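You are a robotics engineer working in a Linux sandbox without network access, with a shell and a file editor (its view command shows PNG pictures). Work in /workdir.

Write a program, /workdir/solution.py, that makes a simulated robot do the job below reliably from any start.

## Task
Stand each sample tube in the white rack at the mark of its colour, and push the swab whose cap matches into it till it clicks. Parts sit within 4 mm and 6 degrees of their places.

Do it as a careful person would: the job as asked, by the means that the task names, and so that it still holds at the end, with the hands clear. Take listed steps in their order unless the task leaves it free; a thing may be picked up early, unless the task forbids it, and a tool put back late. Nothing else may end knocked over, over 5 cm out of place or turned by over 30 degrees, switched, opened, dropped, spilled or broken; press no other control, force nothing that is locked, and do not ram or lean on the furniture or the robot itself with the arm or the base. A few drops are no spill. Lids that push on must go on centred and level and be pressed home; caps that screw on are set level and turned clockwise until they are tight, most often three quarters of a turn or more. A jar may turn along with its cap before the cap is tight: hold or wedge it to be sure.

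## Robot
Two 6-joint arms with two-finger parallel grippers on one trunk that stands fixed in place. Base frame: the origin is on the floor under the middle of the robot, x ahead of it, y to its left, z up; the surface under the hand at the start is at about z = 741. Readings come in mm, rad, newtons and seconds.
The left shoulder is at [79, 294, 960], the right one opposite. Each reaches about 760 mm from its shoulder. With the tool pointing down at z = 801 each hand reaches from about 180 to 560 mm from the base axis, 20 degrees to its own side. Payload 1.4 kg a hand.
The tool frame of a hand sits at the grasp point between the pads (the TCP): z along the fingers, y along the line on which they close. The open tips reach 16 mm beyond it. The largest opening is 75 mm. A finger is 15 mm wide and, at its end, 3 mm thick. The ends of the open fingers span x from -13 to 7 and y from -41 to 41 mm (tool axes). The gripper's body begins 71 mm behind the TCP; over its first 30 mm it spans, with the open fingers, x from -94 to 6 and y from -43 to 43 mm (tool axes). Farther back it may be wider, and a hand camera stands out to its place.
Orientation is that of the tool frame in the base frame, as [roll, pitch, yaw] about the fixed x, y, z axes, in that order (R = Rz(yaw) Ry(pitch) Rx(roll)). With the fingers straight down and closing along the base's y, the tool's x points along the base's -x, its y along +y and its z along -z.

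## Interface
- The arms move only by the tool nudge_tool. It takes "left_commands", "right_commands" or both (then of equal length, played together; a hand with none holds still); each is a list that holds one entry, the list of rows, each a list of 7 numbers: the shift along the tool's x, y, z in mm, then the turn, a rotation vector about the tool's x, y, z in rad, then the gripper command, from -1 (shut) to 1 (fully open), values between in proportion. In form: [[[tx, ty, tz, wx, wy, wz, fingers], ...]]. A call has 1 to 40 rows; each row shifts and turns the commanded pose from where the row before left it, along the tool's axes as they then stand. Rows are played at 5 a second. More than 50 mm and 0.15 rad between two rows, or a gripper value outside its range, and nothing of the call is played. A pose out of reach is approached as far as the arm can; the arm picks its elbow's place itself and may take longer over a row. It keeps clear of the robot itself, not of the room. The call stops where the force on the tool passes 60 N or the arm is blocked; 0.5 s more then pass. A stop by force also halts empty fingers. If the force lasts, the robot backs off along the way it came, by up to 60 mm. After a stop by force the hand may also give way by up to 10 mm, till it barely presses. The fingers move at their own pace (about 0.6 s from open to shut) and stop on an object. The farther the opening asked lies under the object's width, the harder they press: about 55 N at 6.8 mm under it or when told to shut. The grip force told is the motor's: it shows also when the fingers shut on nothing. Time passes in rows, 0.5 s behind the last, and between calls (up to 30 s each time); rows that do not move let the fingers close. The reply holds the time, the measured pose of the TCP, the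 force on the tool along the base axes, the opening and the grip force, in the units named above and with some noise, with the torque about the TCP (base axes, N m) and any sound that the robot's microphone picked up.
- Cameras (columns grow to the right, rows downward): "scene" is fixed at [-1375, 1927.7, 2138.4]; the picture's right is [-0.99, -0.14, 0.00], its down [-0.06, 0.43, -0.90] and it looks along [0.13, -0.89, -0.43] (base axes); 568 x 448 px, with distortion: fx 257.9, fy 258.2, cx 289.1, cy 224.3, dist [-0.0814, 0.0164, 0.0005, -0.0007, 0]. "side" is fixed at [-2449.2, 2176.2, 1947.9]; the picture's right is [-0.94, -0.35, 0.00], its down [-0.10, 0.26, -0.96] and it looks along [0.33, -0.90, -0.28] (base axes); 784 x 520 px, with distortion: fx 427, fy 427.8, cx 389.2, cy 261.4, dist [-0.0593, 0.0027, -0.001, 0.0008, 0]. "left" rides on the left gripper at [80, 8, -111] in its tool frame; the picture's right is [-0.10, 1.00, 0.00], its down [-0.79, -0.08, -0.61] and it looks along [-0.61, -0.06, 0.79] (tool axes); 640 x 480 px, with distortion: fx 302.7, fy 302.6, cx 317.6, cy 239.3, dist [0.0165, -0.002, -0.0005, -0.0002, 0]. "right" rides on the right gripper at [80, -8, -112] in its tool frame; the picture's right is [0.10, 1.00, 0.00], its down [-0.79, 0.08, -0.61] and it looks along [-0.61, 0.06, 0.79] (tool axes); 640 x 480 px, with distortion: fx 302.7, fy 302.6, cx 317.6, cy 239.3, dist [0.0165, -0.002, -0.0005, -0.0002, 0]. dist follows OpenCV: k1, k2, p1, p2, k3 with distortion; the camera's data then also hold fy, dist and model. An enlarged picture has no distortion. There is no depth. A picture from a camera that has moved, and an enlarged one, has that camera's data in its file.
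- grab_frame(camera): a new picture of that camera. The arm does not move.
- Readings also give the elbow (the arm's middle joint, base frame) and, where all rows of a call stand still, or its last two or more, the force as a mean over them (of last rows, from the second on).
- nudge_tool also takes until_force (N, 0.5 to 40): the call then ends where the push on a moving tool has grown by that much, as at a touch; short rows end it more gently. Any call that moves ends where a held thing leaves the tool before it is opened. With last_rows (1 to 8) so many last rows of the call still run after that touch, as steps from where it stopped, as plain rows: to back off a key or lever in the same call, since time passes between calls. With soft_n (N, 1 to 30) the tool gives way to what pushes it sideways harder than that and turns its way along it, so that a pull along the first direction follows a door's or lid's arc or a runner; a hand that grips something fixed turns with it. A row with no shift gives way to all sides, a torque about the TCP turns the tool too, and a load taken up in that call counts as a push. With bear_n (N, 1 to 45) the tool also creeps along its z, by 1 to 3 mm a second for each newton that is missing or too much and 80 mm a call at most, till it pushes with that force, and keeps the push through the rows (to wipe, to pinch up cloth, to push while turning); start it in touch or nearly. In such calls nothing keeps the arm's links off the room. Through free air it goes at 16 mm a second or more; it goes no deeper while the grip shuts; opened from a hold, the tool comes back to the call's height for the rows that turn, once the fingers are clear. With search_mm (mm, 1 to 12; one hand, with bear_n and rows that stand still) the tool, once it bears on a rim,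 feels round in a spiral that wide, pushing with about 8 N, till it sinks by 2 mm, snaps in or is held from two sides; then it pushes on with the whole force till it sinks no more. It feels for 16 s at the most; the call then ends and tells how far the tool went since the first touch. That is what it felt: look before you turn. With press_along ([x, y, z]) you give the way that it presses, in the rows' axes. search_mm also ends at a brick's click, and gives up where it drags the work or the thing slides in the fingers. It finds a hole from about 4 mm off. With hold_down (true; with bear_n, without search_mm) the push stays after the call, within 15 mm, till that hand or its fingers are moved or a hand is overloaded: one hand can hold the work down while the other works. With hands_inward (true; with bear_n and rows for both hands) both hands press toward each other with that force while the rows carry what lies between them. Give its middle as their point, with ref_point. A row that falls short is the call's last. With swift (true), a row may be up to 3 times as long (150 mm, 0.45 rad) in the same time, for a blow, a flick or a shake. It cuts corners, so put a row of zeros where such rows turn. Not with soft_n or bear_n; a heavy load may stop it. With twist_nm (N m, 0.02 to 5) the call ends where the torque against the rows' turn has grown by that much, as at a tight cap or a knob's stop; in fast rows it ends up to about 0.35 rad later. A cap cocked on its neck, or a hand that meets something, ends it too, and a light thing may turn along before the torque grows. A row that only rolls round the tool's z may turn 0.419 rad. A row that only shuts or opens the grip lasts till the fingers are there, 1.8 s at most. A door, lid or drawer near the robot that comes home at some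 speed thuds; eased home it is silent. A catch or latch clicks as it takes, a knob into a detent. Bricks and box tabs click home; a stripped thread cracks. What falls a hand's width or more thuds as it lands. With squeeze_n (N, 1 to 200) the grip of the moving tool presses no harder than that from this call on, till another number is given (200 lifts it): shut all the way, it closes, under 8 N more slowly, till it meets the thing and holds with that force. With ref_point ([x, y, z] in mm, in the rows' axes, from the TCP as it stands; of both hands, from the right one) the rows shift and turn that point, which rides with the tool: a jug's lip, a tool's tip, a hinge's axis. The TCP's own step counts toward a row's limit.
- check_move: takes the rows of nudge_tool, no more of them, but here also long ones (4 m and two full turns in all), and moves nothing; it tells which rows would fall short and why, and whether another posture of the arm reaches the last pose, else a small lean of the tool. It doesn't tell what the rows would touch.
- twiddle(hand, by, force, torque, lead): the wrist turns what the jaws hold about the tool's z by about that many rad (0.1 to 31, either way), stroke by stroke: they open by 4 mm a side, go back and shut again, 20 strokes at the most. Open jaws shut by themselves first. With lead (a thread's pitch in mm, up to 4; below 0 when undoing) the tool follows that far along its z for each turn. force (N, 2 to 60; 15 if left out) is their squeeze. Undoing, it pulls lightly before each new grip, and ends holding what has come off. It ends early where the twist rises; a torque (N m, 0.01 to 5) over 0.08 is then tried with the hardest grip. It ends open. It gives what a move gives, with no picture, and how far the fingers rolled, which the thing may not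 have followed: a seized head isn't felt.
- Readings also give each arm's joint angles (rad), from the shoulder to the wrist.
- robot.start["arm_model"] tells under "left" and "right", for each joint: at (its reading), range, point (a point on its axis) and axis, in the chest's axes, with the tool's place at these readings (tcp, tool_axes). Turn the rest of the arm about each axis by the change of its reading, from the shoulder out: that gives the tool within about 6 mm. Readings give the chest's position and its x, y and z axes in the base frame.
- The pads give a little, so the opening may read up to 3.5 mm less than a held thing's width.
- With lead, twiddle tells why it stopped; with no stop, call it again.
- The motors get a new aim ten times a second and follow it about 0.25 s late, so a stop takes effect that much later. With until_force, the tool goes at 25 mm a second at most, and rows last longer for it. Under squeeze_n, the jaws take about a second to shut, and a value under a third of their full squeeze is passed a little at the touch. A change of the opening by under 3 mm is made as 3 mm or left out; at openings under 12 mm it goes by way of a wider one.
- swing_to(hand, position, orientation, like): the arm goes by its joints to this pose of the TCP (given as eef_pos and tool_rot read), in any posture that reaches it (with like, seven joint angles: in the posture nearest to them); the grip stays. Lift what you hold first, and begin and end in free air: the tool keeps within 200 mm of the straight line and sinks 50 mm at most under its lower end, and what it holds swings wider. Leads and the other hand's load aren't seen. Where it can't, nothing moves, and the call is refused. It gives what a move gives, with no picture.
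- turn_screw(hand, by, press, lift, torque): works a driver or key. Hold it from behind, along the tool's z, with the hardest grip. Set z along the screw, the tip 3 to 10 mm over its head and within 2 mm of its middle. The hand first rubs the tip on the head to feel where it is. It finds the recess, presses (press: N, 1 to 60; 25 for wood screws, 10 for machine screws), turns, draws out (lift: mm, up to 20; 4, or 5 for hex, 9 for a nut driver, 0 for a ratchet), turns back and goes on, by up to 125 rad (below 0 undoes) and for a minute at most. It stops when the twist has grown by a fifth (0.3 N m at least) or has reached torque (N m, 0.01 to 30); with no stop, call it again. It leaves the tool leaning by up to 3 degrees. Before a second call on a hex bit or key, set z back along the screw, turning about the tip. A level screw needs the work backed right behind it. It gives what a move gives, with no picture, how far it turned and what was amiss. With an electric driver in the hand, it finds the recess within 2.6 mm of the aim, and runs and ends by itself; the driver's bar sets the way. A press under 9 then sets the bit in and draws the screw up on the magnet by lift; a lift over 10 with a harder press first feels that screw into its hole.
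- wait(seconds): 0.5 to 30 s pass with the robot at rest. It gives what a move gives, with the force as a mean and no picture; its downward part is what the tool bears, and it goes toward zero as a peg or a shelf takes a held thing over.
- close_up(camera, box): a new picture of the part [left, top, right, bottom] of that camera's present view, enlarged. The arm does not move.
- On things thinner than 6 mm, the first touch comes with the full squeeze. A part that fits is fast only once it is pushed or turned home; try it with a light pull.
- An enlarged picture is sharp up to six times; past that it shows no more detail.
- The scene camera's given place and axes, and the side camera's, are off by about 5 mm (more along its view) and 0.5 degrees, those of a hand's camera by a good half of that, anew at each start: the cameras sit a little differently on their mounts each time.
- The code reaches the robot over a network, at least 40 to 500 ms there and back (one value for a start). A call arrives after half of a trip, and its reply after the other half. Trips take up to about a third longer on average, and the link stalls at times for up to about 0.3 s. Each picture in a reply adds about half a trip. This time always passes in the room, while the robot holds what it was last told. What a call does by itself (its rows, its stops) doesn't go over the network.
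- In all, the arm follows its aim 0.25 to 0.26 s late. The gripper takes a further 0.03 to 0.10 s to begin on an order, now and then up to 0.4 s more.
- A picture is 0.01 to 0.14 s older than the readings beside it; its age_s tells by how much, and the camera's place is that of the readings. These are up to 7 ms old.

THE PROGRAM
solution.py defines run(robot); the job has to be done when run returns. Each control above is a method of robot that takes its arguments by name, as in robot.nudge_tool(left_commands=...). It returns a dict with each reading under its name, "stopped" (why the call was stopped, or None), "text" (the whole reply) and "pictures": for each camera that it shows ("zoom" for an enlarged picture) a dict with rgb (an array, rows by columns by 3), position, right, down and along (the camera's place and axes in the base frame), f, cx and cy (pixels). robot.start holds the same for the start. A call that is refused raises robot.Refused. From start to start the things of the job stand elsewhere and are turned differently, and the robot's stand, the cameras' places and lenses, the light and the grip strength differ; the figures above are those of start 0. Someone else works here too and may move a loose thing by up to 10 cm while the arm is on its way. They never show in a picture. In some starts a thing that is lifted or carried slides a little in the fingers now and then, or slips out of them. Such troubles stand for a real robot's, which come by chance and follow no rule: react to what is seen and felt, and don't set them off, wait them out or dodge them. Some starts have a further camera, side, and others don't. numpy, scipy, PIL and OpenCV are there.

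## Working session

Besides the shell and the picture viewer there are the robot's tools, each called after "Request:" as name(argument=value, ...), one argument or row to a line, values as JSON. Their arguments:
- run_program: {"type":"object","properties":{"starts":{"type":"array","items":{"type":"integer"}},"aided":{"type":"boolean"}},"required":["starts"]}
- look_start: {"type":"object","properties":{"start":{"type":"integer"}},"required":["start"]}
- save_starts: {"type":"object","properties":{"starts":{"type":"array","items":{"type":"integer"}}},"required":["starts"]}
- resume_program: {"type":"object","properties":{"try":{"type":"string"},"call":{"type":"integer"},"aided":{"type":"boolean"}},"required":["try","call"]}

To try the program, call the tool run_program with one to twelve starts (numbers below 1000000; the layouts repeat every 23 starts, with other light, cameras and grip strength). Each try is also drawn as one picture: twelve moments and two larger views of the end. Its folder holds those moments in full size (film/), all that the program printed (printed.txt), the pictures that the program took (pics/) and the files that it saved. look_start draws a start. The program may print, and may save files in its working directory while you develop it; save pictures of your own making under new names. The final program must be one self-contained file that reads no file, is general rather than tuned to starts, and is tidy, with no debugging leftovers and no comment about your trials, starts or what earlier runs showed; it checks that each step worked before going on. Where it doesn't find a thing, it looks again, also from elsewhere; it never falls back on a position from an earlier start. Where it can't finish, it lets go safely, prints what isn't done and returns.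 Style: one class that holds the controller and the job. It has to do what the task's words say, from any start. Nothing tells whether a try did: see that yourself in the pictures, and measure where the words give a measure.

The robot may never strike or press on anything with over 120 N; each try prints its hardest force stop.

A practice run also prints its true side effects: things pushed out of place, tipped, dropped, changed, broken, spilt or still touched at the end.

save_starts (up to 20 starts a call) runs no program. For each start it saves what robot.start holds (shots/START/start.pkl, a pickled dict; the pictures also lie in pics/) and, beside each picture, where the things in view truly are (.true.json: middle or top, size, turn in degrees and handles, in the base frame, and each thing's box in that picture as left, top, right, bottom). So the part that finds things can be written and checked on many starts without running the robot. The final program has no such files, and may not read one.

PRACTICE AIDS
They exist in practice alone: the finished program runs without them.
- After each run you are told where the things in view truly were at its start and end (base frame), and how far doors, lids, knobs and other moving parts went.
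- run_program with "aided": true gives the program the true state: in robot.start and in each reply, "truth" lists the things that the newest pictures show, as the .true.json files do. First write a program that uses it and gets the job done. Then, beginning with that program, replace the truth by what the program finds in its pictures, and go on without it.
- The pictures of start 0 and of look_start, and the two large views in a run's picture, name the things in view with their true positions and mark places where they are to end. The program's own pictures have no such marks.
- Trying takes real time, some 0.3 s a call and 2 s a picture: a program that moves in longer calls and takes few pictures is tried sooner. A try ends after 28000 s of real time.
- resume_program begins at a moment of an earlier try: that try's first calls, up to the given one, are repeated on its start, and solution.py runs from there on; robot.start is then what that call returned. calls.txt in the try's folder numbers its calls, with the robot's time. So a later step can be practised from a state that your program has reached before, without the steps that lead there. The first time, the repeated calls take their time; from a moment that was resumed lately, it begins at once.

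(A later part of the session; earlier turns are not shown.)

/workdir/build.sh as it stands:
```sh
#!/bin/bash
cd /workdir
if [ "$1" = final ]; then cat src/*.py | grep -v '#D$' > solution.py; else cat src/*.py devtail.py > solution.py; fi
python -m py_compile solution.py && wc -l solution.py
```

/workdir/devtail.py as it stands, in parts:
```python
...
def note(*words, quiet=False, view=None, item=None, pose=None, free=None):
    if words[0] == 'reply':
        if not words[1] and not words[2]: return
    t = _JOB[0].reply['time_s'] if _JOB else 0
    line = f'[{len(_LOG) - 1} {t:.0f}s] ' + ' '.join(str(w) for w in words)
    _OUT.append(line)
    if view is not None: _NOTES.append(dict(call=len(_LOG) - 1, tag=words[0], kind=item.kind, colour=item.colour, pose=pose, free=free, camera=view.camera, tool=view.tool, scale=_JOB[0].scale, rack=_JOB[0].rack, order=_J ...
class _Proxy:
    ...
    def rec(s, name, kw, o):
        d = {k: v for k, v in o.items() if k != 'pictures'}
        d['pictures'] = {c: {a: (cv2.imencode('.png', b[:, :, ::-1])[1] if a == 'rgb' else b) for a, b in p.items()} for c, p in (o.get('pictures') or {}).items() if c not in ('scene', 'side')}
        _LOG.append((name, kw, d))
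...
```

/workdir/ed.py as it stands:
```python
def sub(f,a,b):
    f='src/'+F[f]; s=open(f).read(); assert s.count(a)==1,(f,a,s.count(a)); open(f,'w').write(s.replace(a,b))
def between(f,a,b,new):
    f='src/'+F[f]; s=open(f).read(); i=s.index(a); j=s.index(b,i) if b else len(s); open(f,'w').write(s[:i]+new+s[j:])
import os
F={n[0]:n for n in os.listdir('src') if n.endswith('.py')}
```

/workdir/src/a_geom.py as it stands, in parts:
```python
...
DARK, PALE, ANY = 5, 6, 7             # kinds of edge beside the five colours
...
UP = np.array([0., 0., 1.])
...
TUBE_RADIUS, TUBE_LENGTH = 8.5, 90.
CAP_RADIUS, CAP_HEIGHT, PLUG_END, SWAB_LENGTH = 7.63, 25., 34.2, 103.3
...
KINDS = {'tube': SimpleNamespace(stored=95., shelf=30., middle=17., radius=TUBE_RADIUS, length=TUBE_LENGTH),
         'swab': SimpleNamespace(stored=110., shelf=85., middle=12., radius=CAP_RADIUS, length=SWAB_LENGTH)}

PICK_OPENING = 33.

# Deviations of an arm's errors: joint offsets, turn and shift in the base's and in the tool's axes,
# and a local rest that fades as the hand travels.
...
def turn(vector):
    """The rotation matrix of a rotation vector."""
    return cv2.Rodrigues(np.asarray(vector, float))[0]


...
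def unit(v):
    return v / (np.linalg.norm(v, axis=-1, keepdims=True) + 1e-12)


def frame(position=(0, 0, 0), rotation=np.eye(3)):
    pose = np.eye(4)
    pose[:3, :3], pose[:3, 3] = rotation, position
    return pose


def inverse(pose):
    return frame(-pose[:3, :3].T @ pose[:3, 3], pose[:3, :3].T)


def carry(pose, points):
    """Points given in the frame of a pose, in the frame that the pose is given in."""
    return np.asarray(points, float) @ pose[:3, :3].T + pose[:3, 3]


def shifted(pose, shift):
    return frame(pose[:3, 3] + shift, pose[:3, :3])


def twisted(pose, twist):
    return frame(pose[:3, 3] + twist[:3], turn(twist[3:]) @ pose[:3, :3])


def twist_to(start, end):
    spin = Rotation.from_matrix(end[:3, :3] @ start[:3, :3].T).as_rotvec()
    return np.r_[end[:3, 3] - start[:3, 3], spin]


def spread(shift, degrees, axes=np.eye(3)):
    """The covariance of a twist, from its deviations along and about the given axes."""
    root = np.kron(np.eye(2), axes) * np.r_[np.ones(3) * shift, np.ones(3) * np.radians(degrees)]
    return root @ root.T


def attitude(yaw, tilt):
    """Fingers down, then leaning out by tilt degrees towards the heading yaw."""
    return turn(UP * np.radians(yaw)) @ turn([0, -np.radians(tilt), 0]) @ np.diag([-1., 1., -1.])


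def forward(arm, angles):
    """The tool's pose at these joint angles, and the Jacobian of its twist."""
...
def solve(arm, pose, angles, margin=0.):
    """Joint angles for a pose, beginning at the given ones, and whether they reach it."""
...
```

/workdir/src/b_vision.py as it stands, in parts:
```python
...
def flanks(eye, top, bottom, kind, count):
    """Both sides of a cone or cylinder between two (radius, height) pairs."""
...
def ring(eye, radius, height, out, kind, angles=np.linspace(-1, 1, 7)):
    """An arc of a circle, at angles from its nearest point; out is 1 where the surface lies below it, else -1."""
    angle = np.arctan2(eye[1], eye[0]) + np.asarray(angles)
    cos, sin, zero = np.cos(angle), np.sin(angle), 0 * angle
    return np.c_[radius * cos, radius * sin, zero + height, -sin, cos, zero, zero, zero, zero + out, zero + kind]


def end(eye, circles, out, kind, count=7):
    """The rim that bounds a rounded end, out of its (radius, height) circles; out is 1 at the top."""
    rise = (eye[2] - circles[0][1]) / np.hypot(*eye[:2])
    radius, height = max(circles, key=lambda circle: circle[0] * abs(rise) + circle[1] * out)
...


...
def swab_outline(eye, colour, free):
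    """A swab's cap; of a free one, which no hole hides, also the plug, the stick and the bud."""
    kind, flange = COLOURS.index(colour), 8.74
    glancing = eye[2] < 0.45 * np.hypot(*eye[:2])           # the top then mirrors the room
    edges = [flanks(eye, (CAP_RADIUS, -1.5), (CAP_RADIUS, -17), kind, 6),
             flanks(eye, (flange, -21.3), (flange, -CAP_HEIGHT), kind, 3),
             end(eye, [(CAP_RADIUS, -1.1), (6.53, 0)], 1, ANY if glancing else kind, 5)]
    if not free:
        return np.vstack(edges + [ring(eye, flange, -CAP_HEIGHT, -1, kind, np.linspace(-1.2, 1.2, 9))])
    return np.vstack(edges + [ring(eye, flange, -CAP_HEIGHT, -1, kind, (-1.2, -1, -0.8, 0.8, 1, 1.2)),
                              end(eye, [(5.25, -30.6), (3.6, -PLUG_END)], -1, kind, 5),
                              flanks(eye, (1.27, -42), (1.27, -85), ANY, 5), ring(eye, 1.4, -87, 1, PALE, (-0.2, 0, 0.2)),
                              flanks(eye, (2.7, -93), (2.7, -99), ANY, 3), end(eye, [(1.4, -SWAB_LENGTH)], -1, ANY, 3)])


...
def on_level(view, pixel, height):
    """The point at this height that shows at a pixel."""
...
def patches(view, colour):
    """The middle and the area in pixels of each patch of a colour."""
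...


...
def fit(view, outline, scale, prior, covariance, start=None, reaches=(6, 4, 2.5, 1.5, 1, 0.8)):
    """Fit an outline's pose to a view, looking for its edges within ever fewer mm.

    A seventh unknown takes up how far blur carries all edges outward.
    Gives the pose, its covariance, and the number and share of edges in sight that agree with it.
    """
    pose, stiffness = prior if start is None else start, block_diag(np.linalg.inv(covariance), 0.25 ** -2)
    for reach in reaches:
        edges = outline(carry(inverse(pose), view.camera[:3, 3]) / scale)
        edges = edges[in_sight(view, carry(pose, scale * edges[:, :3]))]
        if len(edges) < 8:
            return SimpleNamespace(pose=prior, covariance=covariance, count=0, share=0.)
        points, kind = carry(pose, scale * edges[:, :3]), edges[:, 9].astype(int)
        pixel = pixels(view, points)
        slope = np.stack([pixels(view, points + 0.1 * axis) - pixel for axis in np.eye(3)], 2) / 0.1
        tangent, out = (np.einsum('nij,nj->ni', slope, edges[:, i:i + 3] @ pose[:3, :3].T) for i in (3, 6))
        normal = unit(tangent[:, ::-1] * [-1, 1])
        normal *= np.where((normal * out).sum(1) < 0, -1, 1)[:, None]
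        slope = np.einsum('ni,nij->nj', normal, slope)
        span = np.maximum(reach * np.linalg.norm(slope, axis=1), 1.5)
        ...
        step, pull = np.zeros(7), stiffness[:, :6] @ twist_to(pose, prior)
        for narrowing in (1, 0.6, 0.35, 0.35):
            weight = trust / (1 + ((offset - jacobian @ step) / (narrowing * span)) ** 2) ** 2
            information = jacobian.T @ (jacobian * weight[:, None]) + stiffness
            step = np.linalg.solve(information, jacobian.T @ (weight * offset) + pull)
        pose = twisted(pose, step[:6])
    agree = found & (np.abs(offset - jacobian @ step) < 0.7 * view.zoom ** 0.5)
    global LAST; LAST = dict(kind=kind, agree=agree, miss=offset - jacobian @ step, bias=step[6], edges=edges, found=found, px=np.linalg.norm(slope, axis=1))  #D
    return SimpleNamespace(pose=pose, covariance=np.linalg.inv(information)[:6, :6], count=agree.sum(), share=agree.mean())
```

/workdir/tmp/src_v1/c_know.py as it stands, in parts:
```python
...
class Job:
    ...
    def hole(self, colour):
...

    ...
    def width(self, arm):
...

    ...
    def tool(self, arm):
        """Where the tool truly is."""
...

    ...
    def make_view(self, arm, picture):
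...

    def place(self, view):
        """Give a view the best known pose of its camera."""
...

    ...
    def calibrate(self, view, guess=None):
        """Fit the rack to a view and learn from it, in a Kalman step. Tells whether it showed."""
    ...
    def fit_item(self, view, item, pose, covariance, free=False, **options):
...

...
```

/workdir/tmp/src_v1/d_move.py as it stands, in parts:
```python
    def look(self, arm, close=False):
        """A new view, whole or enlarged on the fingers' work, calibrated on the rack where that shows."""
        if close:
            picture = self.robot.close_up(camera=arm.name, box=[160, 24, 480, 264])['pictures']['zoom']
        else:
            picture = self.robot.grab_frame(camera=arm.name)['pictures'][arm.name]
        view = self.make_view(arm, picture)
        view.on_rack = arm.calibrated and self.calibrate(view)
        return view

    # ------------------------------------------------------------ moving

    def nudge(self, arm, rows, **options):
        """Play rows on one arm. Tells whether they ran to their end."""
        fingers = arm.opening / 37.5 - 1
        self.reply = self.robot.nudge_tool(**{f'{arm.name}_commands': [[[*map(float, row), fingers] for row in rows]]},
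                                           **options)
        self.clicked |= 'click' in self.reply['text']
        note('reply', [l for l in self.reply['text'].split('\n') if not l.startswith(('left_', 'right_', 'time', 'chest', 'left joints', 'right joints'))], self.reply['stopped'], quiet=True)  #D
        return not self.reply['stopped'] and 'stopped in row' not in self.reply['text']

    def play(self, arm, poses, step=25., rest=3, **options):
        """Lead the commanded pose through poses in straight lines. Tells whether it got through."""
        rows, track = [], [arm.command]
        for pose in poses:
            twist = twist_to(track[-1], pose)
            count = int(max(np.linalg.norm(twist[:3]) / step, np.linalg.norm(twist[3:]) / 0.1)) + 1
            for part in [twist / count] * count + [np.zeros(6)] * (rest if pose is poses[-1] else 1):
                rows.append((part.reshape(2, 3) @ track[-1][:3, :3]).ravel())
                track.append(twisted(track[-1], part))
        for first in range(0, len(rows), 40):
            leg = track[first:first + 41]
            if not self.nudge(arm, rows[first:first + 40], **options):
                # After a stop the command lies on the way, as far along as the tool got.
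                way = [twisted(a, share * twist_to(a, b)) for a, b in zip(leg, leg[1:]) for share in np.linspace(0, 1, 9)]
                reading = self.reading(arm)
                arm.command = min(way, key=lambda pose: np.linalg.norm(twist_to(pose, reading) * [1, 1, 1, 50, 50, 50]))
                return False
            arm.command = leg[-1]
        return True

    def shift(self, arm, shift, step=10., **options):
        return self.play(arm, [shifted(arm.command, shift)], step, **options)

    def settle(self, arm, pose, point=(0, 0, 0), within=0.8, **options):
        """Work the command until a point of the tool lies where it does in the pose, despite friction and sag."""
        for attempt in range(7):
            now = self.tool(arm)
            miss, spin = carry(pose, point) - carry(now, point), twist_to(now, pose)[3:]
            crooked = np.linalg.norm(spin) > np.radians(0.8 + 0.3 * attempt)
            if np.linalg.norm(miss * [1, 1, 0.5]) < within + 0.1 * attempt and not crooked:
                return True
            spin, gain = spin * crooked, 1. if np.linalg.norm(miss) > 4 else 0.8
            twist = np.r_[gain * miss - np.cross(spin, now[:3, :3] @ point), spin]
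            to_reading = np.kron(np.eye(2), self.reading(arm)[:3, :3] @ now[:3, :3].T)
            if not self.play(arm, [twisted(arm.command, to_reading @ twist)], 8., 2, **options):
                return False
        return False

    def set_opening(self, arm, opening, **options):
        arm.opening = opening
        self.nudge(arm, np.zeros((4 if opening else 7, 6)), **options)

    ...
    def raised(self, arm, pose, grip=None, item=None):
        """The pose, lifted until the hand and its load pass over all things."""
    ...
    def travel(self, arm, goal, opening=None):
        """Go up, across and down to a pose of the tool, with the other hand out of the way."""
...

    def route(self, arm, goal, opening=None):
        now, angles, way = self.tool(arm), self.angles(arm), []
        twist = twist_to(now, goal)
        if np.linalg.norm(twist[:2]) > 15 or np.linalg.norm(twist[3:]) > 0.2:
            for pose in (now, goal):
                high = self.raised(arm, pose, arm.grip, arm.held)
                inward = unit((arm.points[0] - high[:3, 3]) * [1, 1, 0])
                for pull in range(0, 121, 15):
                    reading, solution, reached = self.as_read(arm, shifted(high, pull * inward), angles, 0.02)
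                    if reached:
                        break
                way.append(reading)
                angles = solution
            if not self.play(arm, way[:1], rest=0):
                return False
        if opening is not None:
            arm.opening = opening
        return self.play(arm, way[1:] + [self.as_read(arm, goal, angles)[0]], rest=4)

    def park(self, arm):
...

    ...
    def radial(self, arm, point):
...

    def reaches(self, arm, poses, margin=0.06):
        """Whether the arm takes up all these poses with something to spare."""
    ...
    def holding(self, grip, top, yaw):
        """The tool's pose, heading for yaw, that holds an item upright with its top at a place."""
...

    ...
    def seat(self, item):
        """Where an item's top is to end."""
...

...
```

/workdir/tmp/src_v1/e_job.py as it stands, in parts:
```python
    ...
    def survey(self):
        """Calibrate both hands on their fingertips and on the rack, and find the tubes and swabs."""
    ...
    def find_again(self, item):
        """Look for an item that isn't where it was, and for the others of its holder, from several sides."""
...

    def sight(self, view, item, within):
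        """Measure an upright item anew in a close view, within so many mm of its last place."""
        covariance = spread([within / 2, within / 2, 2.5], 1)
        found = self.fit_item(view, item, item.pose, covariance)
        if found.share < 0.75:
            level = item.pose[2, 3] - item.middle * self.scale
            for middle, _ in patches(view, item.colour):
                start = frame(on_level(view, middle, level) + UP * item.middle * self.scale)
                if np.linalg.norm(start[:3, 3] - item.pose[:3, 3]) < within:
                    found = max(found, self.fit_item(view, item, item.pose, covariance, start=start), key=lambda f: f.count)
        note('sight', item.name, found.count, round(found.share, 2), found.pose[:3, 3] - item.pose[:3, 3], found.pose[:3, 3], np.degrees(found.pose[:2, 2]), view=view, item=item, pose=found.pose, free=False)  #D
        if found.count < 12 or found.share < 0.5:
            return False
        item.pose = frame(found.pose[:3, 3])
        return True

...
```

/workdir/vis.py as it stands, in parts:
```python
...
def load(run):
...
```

View /workdir/tmp/s.png

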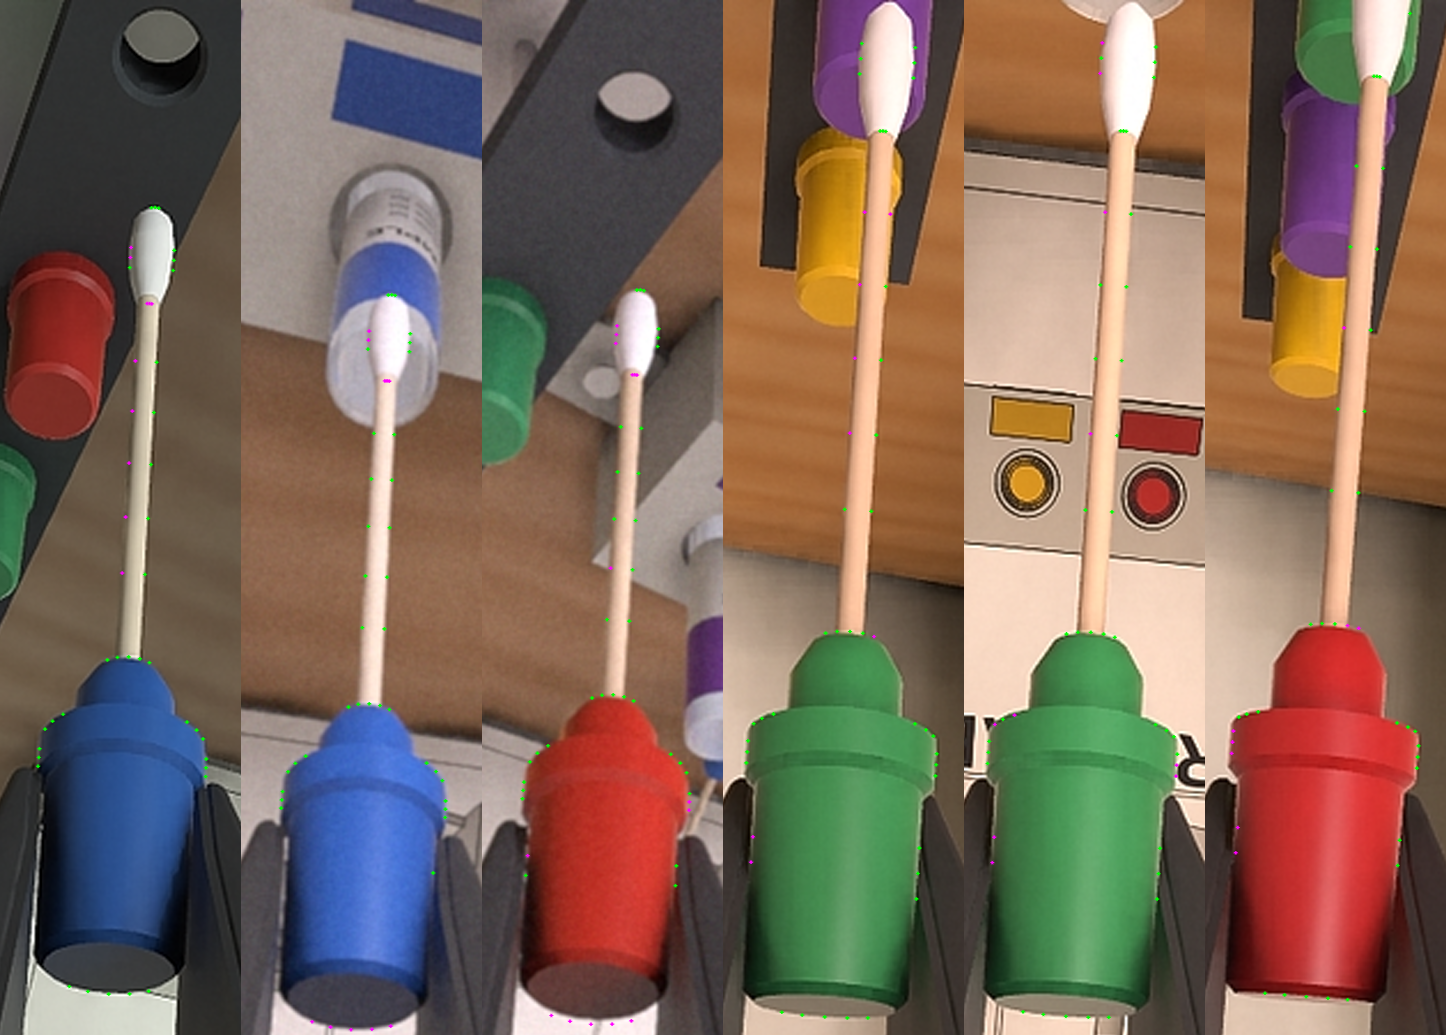

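```bash
cd /workdir && python - <<'EOF'
from ed import *
sub('b',"    glancing = eye[2] < 0.45 * np.hypot(*eye[:2])           # the top then mirrors the room\n","")
sub('b',"ANY if glancing else kind, 5)","ANY, 5)")
sub('b',"ring(eye, 1.4, -87, 1, PALE","ring(eye, 1.3, -88, 1, PALE")
sub('b',"flanks(eye, (2.7, -93), (2.7, -99), ANY, 3)","flanks(eye, (2.65, -94), (2.65, -99), ANY, 3)")
sub('b',"return SimpleNamespace(pose=prior, covariance=covariance, count=0, share=0.)","return SimpleNamespace(pose=prior, covariance=covariance, count=0, share=0., score=-99.)")
sub('b',"    return SimpleNamespace(pose=pose, covariance=np.linalg.inv(information)[:6, :6], count=agree.sum(), share=agree.mean())",
"""    return SimpleNamespace(pose=pose, covariance=np.linalg.inv(information)[:6, :6], count=agree.sum(),
                           share=agree.mean(), score=agree.sum() - 0.7 * (~agree).sum())""")
sub('b',"Gives the pose, its covariance, and the number and share of edges in sight that agree with it.","Gives the pose, its covariance, the number and share of edges in sight that agree with it, and a score.")
sub('a',"PICK_OPENING = 33.\n","PICK_OPENING = 33.\nJOINT_STIFFNESS = np.array([300, 300, 300, 14, 14, 8]) * 1000.        # N mm per rad\n")
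between('d',"    def look(","    def shift(",'''    def look(self, arm, close=False):
        """A new view, whole or enlarged on the fingers' work, calibrated on the rack where that shows."""
        if close:
            picture = self.call('close_up', camera=arm.name, box=[144, 0, 496, 264])['pictures']['zoom']
        else:
            picture = self.call('grab_frame', camera=arm.name)['pictures'][arm.name]
        view = self.make_view(arm, picture)
        view.on_rack = arm.calibrated and self.calibrate(view)
        return view

    # ------------------------------------------------------------ moving

    def call(self, control, **arguments):
        """Use one of the robot's controls, listening for a cap's click."""
        reply = getattr(self.robot, control)(**arguments)
        self.clicked |= any(sound in str(reply.get('heard')) for sound in ('snap', 'click'))
        note('reply', [l for l in reply['text'].split('\\n') if not l.startswith(('left_', 'right_', 'time', 'chest', 'left joints', 'right joints', 'stops so')) and 'times;' not in l and 'taken' not in l and 'pics/' not in l], None)  #D
        return reply

    def nudge(self, arm, rows, **options):
        """Play rows on one arm. Tells whether they ran to their end."""
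        commands = [[[*map(float, row), float(arm.opening / 37.5 - 1)] for row in rows]]
        self.reply = self.call('nudge_tool', **{f'{arm.name}_commands': commands}, **options)
        return not self.reply['stopped'] and 'stopped in row' not in self.reply['text']

    def play(self, arm, poses, step=25., rest=3, **options):
        """Lead the commanded pose through poses in straight lines. Tells whether it got through."""
        rows, track = [], [arm.command]
        for pose in poses:
            twist = twist_to(track[-1], pose)
            count = int(max(np.linalg.norm(twist[:3]) / step, np.linalg.norm(twist[3:]) / 0.1)) + 1
            for part in [twist / count] * count + [np.zeros(6)] * (rest if pose is poses[-1] else 1):
                rows.append((part.reshape(2, 3) @ track[-1][:3, :3]).ravel())
                track.append(twisted(track[-1], part))
        for first in range(0, len(rows), 40):
            leg = track[first:first + 41]
            if not self.nudge(arm, rows[first:first + 40], **options):
                # After a stop the command lies at the tool, or on the way as far along as the tool got.
                reading = self.reading(arm)
                way = [twisted(a, share * twist_to(a, b)) for a, b in zip(leg, leg[1:]) for share in np.linspace(0, 1, 9)]
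                way += [reading] * ('measured one' in self.reply['text'])
                arm.command = min(way, key=lambda pose: np.linalg.norm(twist_to(pose, reading) * [1, 1, 1, 50, 50, 50]))
                return False
            arm.command = leg[-1]
        return True

''')
between('d',"    def settle(","    def set_opening(",'''    def settle(self, arm, pose, point=(0, 0, 0), within=0.8):
        """Work the command until a point of the tool lies where it does in the pose, despite friction and sag."""
        gain, before = 0.8, np.zeros(3)
        for attempt in range(7):
            now = self.tool(arm)
            miss, spin = carry(pose, point) - carry(now, point), twist_to(now, pose)[3:]
            crooked = np.linalg.norm(spin) > np.radians(1 + 0.3 * attempt)
            if np.linalg.norm(miss * [1, 1, 0.5]) < within + 0.1 * attempt and not crooked:
                return True
            if miss @ before < -0.3 * before @ before:
                gain = max(0.6 * gain, 0.35)
            step, spin, before = miss - (1 - gain) * min(np.linalg.norm(miss), 6) * unit(miss), spin * crooked, miss
            twist = np.r_[step - np.cross(spin, now[:3, :3] @ point), spin]
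            to_reading = np.kron(np.eye(2), self.reading(arm)[:3, :3] @ now[:3, :3].T)
            if not self.play(arm, [twisted(arm.command, to_reading @ twist)], 10., 2):
                return False
        return False

''')
sub('d',"""        now, angles, way = self.tool(arm), self.angles(arm), []
""","""        now, angles, way = self.tool(arm), self.angles(arm), []
        arm.command = twisted(arm.command, 0.3 * twist_to(arm.command, self.reading(arm)))    # keeps it from drifting
""")
between('e',"    def sight(",None,'''    def sight(self, view, item, deviation, place=None):
        """Measure an upright item anew in a close view, near its last place or a given one."""
        prior = item.pose if place is None else frame(place)
        covariance = spread([deviation, deviation, min(deviation, 2.5)], 1)
        found = self.fit_item(view, item, prior, covariance)
        if found.share < 0.75:
            for middle, _ in patches(view, item.colour):
                start = frame(on_level(view, middle, prior[2, 3] - item.middle * self.scale) + UP * item.middle * self.scale)
                if np.linalg.norm(start[:3, 3] - prior[:3, 3]) < 6 + 2 * deviation:
                    found = max(found, self.fit_item(view, item, prior, covariance, start=start), key=lambda f: f.score)
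        note('sight', item.name, found.count, round(found.share, 2), found.pose[:3, 3] - prior[:3, 3], found.pose[:3, 3], np.degrees(found.pose[:2, 2]), view=view, item=item, pose=found.pose, free=False)  #D
        if found.count < 12 or found.share < 0.5:
            return False
        item.pose = frame(found.pose[:3, 3])
        return True

    def measure_grip(self, view, free=True):
        """Measure how the held item sits in the fingers. Tells whether it showed there."""
        arm, item = view.arm, view.arm.held
        covariance, fits = spread([2, 1, 2], [1.5, 3, 1.5], view.tool[:3, :3]), []
        for leans, slides, enough in (([0], [0], 0.85), ([-6, -3, 3, 6], [0], 0.75), (range(-30, 31, 3), [0, -7, 7, -14], 0)):
            for lean, slide in product(leans, slides):
                pose = view.tool @ frame(rotation=turn([0, np.radians(lean), 0])) @ arm.grip @ frame(UP * slide)
                fits.append(self.fit_item(view, item, pose, covariance, free))
                change = twist_to(view.tool @ arm.grip, fits[-1].pose)
                fits[-1].score -= 0.4 * np.linalg.norm(change[:3]) + 10 * np.linalg.norm(change[3:])
            found = max(fits, key=lambda f: f.score)
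            if found.share > enough:
                break
        H = inverse(view.tool) @ found.pose; note('grip', item.name, found.count, round(found.share, 2), len(fits), H[:3, 3], 'lean', np.degrees([np.arctan2(-H[0, 2], -H[2, 2]), H[1, 2]]), 'w', self.width(arm), view=view, item=item, pose=found.pose, free=free)  #D
        if found.count < 10 or found.share < 0.45:
            return False
        arm.grip = inverse(view.tool) @ found.pose
        return True

    # ------------------------------------------------------------ the steps

    def holds(self, arm):
        return abs(self.width(arm) - 2 * arm.held.radius * self.scale) < 4.5

    def check_grip(self, arm, free=True):
        """A close view in which the held item has been measured anew, or None if it is lost."""
        view = self.look(arm, True) if self.holds(arm) else None
        return view if view and self.measure_grip(view, free) else None

    def held_point(self, arm, depth):
        """Where the held item's axis is, so far under its top."""
        return carry(self.tool(arm) @ arm.grip, -UP * depth * self.scale)

    def bring(self, arm, depth, place, yaw, within):
        """Hold the item upright, with the point so far under its top at a place."""
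        pose = self.holding(arm.grip, place + UP * depth * self.scale, yaw)
        return self.settle(arm, pose, carry(arm.grip, -UP * depth * self.scale), within)

    def let_go(self, arm):
        """Open the fingers a little and draw them up off the item."""
        item = arm.held
        item.pose = self.tool(arm) @ arm.grip
        self.set_opening(arm, 2 * item.radius * self.scale + 12)
        arm.held = arm.grip = None
        self.shift(arm, UP * 36, rest=4)

    def pick(self, item):
        """Take an upright item and lift it clear. Gives the arm that holds it, or None."""
        plan = self.plan(item)
        if plan is None:
            note('TROUBLE no plan', item.name)  #D
            return None
        arm = plan.arm
        note('PICK', item.name, arm.name, plan.tilt, round(plan.yaw), round(plan.put))  #D

        def over(height):
            return self.holding(plan.grip, item.pose[:3, 3] + UP * height, plan.yaw)

        if not self.travel(arm, over(42), PICK_OPENING):
            return None
        if not self.sight(self.look(arm, True), item, 8):
            note('TROUBLE not there', item.name)  #D
            item.pose = None
            return None
        item.holder = item.pose[:2, 3] if item.holder is not None else None
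        self.settle(arm, over(38), within=1.5)
        self.shift(arm, over(1)[:3, 3] - self.tool(arm)[:3, 3], 5., until_force=14)
        if self.tool(arm)[2, 3] > over(8)[2, 3] or not self.sight(self.look(arm, True), item, 1.2):
            note('TROUBLE at grasp', item.name)  #D
            self.shift(arm, UP * 40)
            return None
        self.settle(arm, over(0))
        arm.held, arm.grip = item, inverse(self.tool(arm)) @ item.pose
        self.set_opening(arm, 0., squeeze_n=30 if item.kind == 'tube' else 50)
        if not self.holds(arm):
            note('TROUBLE no hold', item.name, self.width(arm))  #D
            self.let_go(arm)
            return None
        arm.grip[1, 3], item.pose = 0., None
        self.shift(arm, self.raised(arm, self.tool(arm), arm.grip, item)[:3, 3] - self.tool(arm)[:3, 3], 8.)
        return arm

    def stand_tube(self, arm, yaw):
        """Lower the held tube into its hole until it stands on the bottom. Tells whether it does."""
        tube, length = arm.held, TUBE_LENGTH

        def miss():
            return self.held_point(arm, length) - self.hole(tube.colour)

        self.travel(arm, self.holding(arm.grip, self.hole(tube.colour) + UP * (20 + length * self.scale), yaw))
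        for height in (20, 4, 4, 4, 4):
            self.bring(arm, length, self.hole(tube.colour) + UP * height, yaw, 4 if height > 4 else 0.7)
            if not self.check_grip(arm):
                return False
            note('over', height, miss(), self.state[:4])  #D
            if height == 4 and np.linalg.norm(miss()[:2]) < 1.2:
                break
        for _ in range(3):
            self.shift(arm, UP * (-45 - miss()[2]), 3., until_force=10, rest=0)
            if not self.check_grip(arm, False):
                return False
            note('in', miss(), miss()[2] / self.scale)  #D
            if miss()[2] < -28 * self.scale and np.linalg.norm(miss()[:2]) < 8:
                self.let_go(arm)
                return self.sight(self.look(arm, True), tube, 2, self.seat(tube))
            if miss()[2] > -2:
                break
        self.shift(arm, UP * (20 - miss()[2]))
        return False

    def lead_swab(self, arm, yaw):
        """Lead the held swab into its tube until the cap rests on the rim. Tells whether it does."""
        swab, tube = arm.held, self.items['tube', arm.held.colour]
        back, lean = turn(UP * np.radians(yaw)) @ [-1, 0, 0], np.zeros(3)

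        def mouth():
            return self.seat(tube) + lean

        def miss(depth):
            return self.held_point(arm, depth) - mouth()

        def check(free):
            view = self.check_grip(arm, free)
            if view and self.sight(view, tube, 1.5, self.seat(tube)):
                lean[:] = tube.pose[:3, 3] - self.seat(tube)
            return view

        # The camera of a leaning hand sees the rack only from further back.
        distance = np.clip(200 * -arm.grip[0, 2] - 40, 40, 120)
        above = self.holding(arm.grip, mouth() + distance * back + UP * (12 + SWAB_LENGTH * self.scale), yaw)
        self.travel(arm, self.raised(arm, above, arm.grip, swab))
        if not check(True):
            return False
        for aside, height in ((30, 8), (0, 6), (0, 6), (0, 6)):
            self.bring(arm, SWAB_LENGTH, mouth() + aside * back + UP * height, yaw, 4 if aside else 0.7)
            if not check(True):
                return False
            note('over', aside, miss(SWAB_LENGTH), lean)  #D
            if np.linalg.norm(miss(SWAB_LENGTH)[:2]) < 1.3:
                break
        for depth, height in ((SWAB_LENGTH, -25), (PLUG_END, 5)):
            self.shift(arm, UP * height - miss(depth), 4., until_force=12)
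            if not check(False):
                return False
            upright = (self.tool(arm) @ arm.grip)[:3, 2]
            note('down', miss(depth), miss(PLUG_END), np.degrees(upright[:2]), self.reply[f'{arm.name}_ft_force'])  #D
        for _ in range(6):
            if np.hypot(*(self.tool(arm) @ arm.grip)[:2, 2]) > np.radians(11):
                break
            off = miss(CAP_HEIGHT + 3)
            if off[2] < 0.5 and np.linalg.norm(off[:2]) < 4:
                self.let_go(arm)
                return self.sight(self.look(arm, True), swab, 2, self.seat(swab))
            if np.linalg.norm(off[:2]) > 2 and off[2] > 4:
                self.shift(arm, 0.6 * (UP * 9 - off))
            else:
                self.shift(arm, -off * [0.6, 0.6, 1] - 4 * UP, 3.)
            if not check(False):
                return False
            note('plug', miss(CAP_HEIGHT), self.reply[f'{arm.name}_ft_force'])  #D
        self.shift(arm, UP * (15 - miss(SWAB_LENGTH)[2]), 8.)
        return False

    def press_home(self, swab):
        """Press on the cap with the shut fingertips, ever harder, until it clicks. Tells whether it did."""
        for tilt, arm in product(range(10, 50, 3), sorted(self.arms, key=lambda arm: arm.parked)):
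            grip, yaw = frame([4.5, 0, 16], attitude(0, tilt).T), self.radial(arm, self.seat(swab))
            if self.reaches(arm, [self.holding(grip, self.seat(swab) + UP * 16, yaw)]):
                break
        note('PRESS', swab.name, arm.name, tilt, round(yaw))  #D
        self.travel(arm, self.holding(grip, self.seat(swab) + UP * 16, yaw), 0.)
        for height, within in ((6, 1.), (2, 0.7)):
            if not self.sight(self.look(arm, True), swab, 1.5, self.seat(swab)):
                return False
            self.settle(arm, self.holding(grip, swab.pose[:3, 3] + UP * height, yaw), grip[:3, 3], within)
        touch = shifted(arm.command, UP * (swab.pose[2, 3] - (self.tool(arm) @ grip)[2, 3]))
        angles = solve(arm, touch, self.angles(arm))[0]
        give, level = -forward(arm, angles)[1][2] / JOINT_STIFFNESS, self.reading(arm)[2, 3]

        def pressing(force):
            """The command with which the soft joints press straight down with this force."""
            return forward(arm, angles + force * give)[0]

        self.clicked = False
        for force in range(5, 61, 5):
            through = self.play(arm, [pressing(force)], 6., 2)
            note('p', force, self.reading(arm)[2, 3] - level, self.reply.get(f'{arm.name}_mean force'), self.clicked)  #D
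            if force in (5, 25): self.look(arm, True)  #D
            if self.clicked or not through or level - self.reading(arm)[2, 3] > 10 + 0.6 * force:
                break
        if through:
            self.play(arm, [pressing(force / 2), touch], 12., 0)
        self.shift(arm, UP * 20)
        return self.clicked

    def deliver(self, item):
        """Bring an item to its place in the rack, trying again after each mishap. Tells whether it is there."""
        arm, finish = None, self.stand_tube if item.kind == 'tube' else self.lead_swab
        for _ in range(6):
            if not (arm and arm.held):
                if item.pose is None and not self.find_again(item):
                    return False
                arm = self.pick(item)
            if arm and self.check_grip(arm):
                heading = self.heading(arm, item, arm.grip, self.seat(item), np.degrees(self.state[4]))
                if heading and finish(arm, heading[0]):
                    return True
                note('TROUBLE finish', item.name, heading)  #D
            elif arm:
                note('LOST', item.name, self.width(arm)); self.look(arm)  #D
                self.let_go(arm)
                item.pose = None
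        return False

    def run(self):
        if not self.survey():
            print('Not done: the rack was not found.')
            return
        for kind in KINDS:
            shoulder = self.arms[kind == 'swab'].points[0]
            items = [item for item in self.items.values() if item.kind == kind]
            for item in sorted(items, key=lambda i: 1e4 if i.pose is None else np.linalg.norm(i.pose[:3, 3] - shoulder)):
                if kind == 'tube' or self.items['tube', item.colour].done:
                    item.done = self.deliver(item)
                if any(arm.held for arm in self.arms): return  #D
        for colour in self.order:
            swab = self.items['swab', colour]
            swab.done = swab.done and any(self.press_home(swab) for _ in range(2))
        for arm in self.arms:
            self.park(arm)


def run(robot):
    Job(robot).run()
''')
EOF
python - <<'EOF'
import pickle
L=pickle.load(open('/workdir/runs/011_start50/log.pkl','rb'))
print(L[17][2].get('heard'), '|', L[17][2]['stopped']); print(L[24][2]['text']); print(L[23][2]['text'])
EOF
cd /workdir; sed -i "s/cv2.imencode('.png', b\[:, :, ::-1\])\[1\]/cv2.imencode('.jpg', b[:, :, ::-1], [cv2.IMWRITE_JPEG_QUALITY, 98, cv2.IMWRITE_JPEG_SAMPLING_FACTOR, cv2.IMWRITE_JPEG_SAMPLING_FACTOR_444])[1]/" devtail.py && ./build.sh; df -h /workdir | tail -1
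```

```text
snap | stopped in row 4 (right hand): the arm was blocked; the commanded pose is now the measured one
2.01 times; it has an f, cx and cy of its own
taken
1057 solution.py
/dev/vda        252G  1.7G   80G   3% /
```

Request:
run_program(
  starts=[46,47,50,48],
)

```text
start 46: the program ran to its end; ended at 599 s after 391 calls; force stops 0; side effects: none; picture: runs/012_start46/film.png
truly, at the start (base frame, mm): red banded tube middle [429.0, 282.0, 791.0], turned -127.0 degrees; yellow banded tube middle [328.0, 359.0, 791.0], turned -127.0 degrees; green banded tube middle [462.0, 256.0, 791.0], turned -127.0 degrees; blue banded tube middle [362.0, 334.0, 791.0], turned -127.0 degrees; purple banded tube middle [395.0, 308.0, 791.0], turned -127.0 degrees; red capped swab middle [362.0, -188.0, 800.0], turned -84.0 degrees; yellow capped swab middle [488.0, -176.0, 800.0], turned -84.0 degrees; green capped swab middle [404.0, -184.0, 800.0], turned -84.0 degrees; blue capped swab middle [320.0, -192.0, 800.0], turned -84.0 degrees; purple capped swab middle [446.0, -180.0, 800.0], turned -84.0 degrees; grey tube block middle [395.0, 308.0, 756.0], turned -127.0 degrees; swab stand middle [404.0, -184.0, 783.0], turned -84.0 degrees; teal swab middle [497.0, 455.0, 756.0], turned -5.0 degrees; sample swab leaflet middle [645.0, 119.0, 874.0], turned -85.0 degrees; teal swab middle [499.0, 480.0, 756.0], turned -5.0 degrees; label card middle [363.0, 558.0, 771.0], turned -95.0 degrees
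truly, at the end (base frame, mm): red banded tube middle [441.0, 151.0, 792.0], turned -134.0 degrees; yellow banded tube middle [438.0, 105.0, 792.0], turned -155.0 degrees; green banded tube middle [434.0, 60.0, 792.0], turned -139.0 degrees; blue banded tube middle [430.0, 15.0, 792.0], turned -150.0 degrees; purple banded tube middle [427.0, -29.0, 792.0], turned -145.0 degrees; red capped swab middle [441.0, 151.0, 811.0], turned -32.0 degrees; yellow capped swab middle [438.0, 105.0, 811.0], turned -79.0 degrees; green capped swab middle [434.0, 60.0, 811.0], turned -86.0 degrees; blue capped swab middle [430.0, 15.0, 811.0], turned -100.0 degrees; purple capped swab middle [427.0, -29.0, 811.0], turned -93.0 degrees; grey tube block middle [400.0, 308.0, 756.0], turned -128.0 degrees; swab stand middle [404.0, -184.0, 783.0], turned -84.0 degrees; label card middle [363.0, 558.0, 771.0], turned -95.0 degrees; label block middle [378.0, 557.0, 756.0], turned -95.0 degrees; teal swab middle [497.0, 455.0, 756.0], turned -5.0 degrees; teal swab middle [499.0, 480.0, 756.0], turned -5.0 degrees
done: 10 []

start 47: the program ran to its end; ended at 641 s after 405 calls; force stops 0; side effects: none; picture: runs/012_start47/film.png
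truly, at the start (base frame, mm): red banded tube middle [444.0, 229.0, 782.0], turned -112.0 degrees; yellow banded tube middle [333.0, 275.0, 782.0], turned -112.0 degrees; green banded tube middle [482.0, 214.0, 782.0], turned -112.0 degrees; blue banded tube middle [370.0, 260.0, 782.0], turned -112.0 degrees; purple banded tube middle [407.0, 245.0, 782.0], turned -112.0 degrees; red capped swab middle [314.0, -187.0, 790.0], turned -95.0 degrees; yellow capped swab middle [434.0, -198.0, 790.0], turned -95.0 degrees; green capped swab middle [354.0, -190.0, 790.0], turned -95.0 degrees; blue capped swab middle [274.0, -183.0, 790.0], turned -95.0 degrees; purple capped swab middle [394.0, -194.0, 790.0], turned -95.0 degrees; swab stand middle [354.0, -190.0, 775.0], turned -95.0 degrees; grey tube block middle [407.0, 245.0, 749.0], turned -112.0 degrees; teal swab middle [480.0, 380.0, 750.0], turned -4.0 degrees; label card middle [344.0, 475.0, 765.0], turned -94.0 degrees; teal swab middle [482.0, 404.0, 750.0], turned -4.0 degrees; sample swab leaflet middle [645.0, -48.0, 862.0], turned -89.0 degrees
truly, at the end (base frame, mm): red banded tube middle [430.0, 65.0, 783.0], turned -111.0 degrees; yellow banded tube middle [427.0, 22.0, 783.0], turned -122.0 degrees; green banded tube middle [424.0, -21.0, 783.0], turned -114.0 degrees; blue banded tube middle [422.0, -64.0, 783.0], turned -123.0 degrees; purple banded tube middle [419.0, -107.0, 783.0], turned -124.0 degrees; red capped swab middle [430.0, 65.0, 801.0], turned -107.0 degrees; yellow capped swab middle [427.0, 22.0, 801.0], turned -98.0 degrees; green capped swab middle [424.0, -21.0, 801.0], turned -105.0 degrees; blue capped swab middle [422.0, -64.0, 801.0], turned -115.0 degrees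; purple capped swab middle [419.0, -107.0, 801.0], turned -100.0 degrees; label card middle [344.0, 475.0, 765.0], turned -94.0 degrees; swab stand middle [361.0, -189.0, 775.0], turned -95.0 degrees; grey tube block middle [410.0, 244.0, 749.0], turned -113.0 degrees; label block middle [359.0, 474.0, 749.0], turned -94.0 degrees; teal swab middle [480.0, 380.0, 750.0], turned -4.0 degrees; teal swab middle [482.0, 404.0, 750.0], turned -4.0 degrees
done: 10 []

start 50: the program ran to its end; ended at 685 s after 457 calls; force stops 0; side effects: none; picture: runs/012_start50/film.png
truly, at the start (base frame, mm): red banded tube middle [480.0, 308.0, 799.0], turned -73.0 degrees; yellow banded tube middle [358.0, 271.0, 799.0], turned -73.0 degrees; green banded tube middle [521.0, 321.0, 799.0], turned -73.0 degrees; blue banded tube middle [399.0, 283.0, 799.0], turned -73.0 degrees; purple banded tube middle [440.0, 296.0, 799.0], turned -73.0 degrees; red capped swab middle [482.0, -190.0, 808.0], turned -76.0 degrees; yellow capped swab middle [606.0, -161.0, 808.0], turned -76.0 degrees; green capped swab middle [523.0, -180.0, 808.0], turned -76.0 degrees; blue capped swab middle [441.0, -200.0, 808.0], turned -76.0 degrees; purple capped swab middle [565.0, -171.0, 808.0], turned -76.0 degrees; grey tube block middle [440.0, 296.0, 764.0], turned -73.0 degrees; teal swab middle [484.0, 475.0, 764.0], turned 6.0 degrees; swab stand middle [523.0, -180.0, 791.0], turned -76.0 degrees; teal swab middle [482.0, 499.0, 764.0], turned 6.0 degrees; label card middle [334.0, 546.0, 779.0], turned -84.0 degrees; label block middle [349.0, 548.0, 763.0], turned -84.0 degrees
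truly, at the end (base frame, mm): red banded tube middle [487.0, 162.0, 800.0], turned -79.0 degrees; yellow banded tube middle [491.0, 117.0, 800.0], turned -69.0 degrees; green banded tube middle [496.0, 71.0, 800.0], turned -78.0 degrees; blue banded tube middle [501.0, 26.0, 800.0], turned -70.0 degrees; purple banded tube middle [506.0, -20.0, 800.0], turned -82.0 degrees; red capped swab middle [487.0, 162.0, 819.0], turned -72.0 degrees; yellow capped swab middle [491.0, 117.0, 819.0], turned -85.0 degrees; green capped swab middle [496.0, 71.0, 819.0], turned -72.0 degrees; blue capped swab middle [501.0, 26.0, 819.0], turned -80.0 degrees; purple capped swab middle [506.0, -20.0, 819.0], turned -79.0 degrees; grey tube block middle [440.0, 296.0, 764.0], turned -73.0 degrees; label card middle [334.0, 546.0, 779.0], turned -84.0 degrees; label block middle [349.0, 548.0, 763.0], turned -84.0 degrees; swab rest middle [477.0, 546.0, 756.0], turned -84.0 degrees; swab stand middle [527.0, -178.0, 791.0], turned -76.0 degrees; teal swab middle [474.0, 570.0, 764.0], turned 6.0 degrees
done: 10 ['[321 512s] TROUBLE finish yellow swab (np.float64(17.27376278860411), np.float64(3.0537968966181706))']

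start 48: the program ran to its end; ended at 161 s after 94 calls; force stops 0; side effects: tube purple is still touched; picture: runs/012_start48/film.png
truly, at the start (base frame, mm): red banded tube middle [536.0, 143.0, 793.0], turned -109.0 degrees; yellow banded tube middle [413.0, 185.0, 793.0], turned -109.0 degrees; green banded tube middle [577.0, 129.0, 793.0], turned -109.0 degrees; blue banded tube middle [454.0, 171.0, 793.0], turned -109.0 degrees; purple banded tube middle [495.0, 157.0, 793.0], turned -109.0 degrees; red capped swab middle [468.0, -256.0, 802.0], turned -100.0 degrees; yellow capped swab middle [596.0, -278.0, 802.0], turned -100.0 degrees; green capped swab middle [510.0, -264.0, 802.0], turned -100.0 degrees; blue capped swab middle [425.0, -249.0, 802.0], turned -100.0 degrees; purple capped swab middle [553.0, -271.0, 802.0], turned -100.0 degrees; label card middle [378.0, 430.0, 772.0], turned -91.0 degrees; label block middle [393.0, 430.0, 756.0], turned -91.0 degrees; teal swab middle [521.0, 460.0, 755.0], turned -1.0 degrees; teal swab middle [521.0, 436.0, 755.0], turned -1.0 degrees; teal swab middle [521.0, 483.0, 755.0], turned -1.0 degrees; teal swab middle [520.0, 413.0, 755.0], turned -1.0 degrees
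truly, at the end (base frame, mm): red banded tube middle [545.0, 140.0, 793.0], turned -109.0 degrees; yellow banded tube middle [483.0, -16.0, 794.0], turned -107.0 degrees; green banded tube middle [586.0, 126.0, 793.0], turned -109.0 degrees; blue banded tube middle [481.0, -109.0, 794.0], turned -106.0 degrees; purple banded tube middle [506.0, 154.0, 914.0], turned -108.0 degrees; red capped swab middle [468.0, -256.0, 802.0], turned -100.0 degrees; yellow capped swab middle [596.0, -278.0, 802.0], turned -100.0 degrees; green capped swab middle [510.0, -264.0, 802.0], turned -100.0 degrees; blue capped swab middle [425.0, -249.0, 802.0], turned -100.0 degrees; purple capped swab middle [553.0, -271.0, 802.0], turned -100.0 degrees; grey tube block middle [504.0, 154.0, 757.0], turned -109.0 degrees; swab stand middle [510.0, -264.0, 785.0], turned -100.0 degrees; swab rest middle [520.0, 413.0, 748.0], turned -91.0 degrees; label card middle [378.0, 430.0, 772.0], turned -91.0 degrees; sample swab leaflet middle [750.0, -77.0, 878.0], turned -92.0 degrees; label block middle [393.0, 430.0, 756.0], turned -91.0 degrees
done: 2 ['[89 159s] TROUBLE finish purple tube None', '[90 159s] TROUBLE finish purple tube None', '[91 159s] TROUBLE finish purple tube None', '[92 159s] TROUBLE finish purple tube None', '[93 159s] TROUBLE finish purple tube None', '[94 159s] TROUBLE finish purple tube None']
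```

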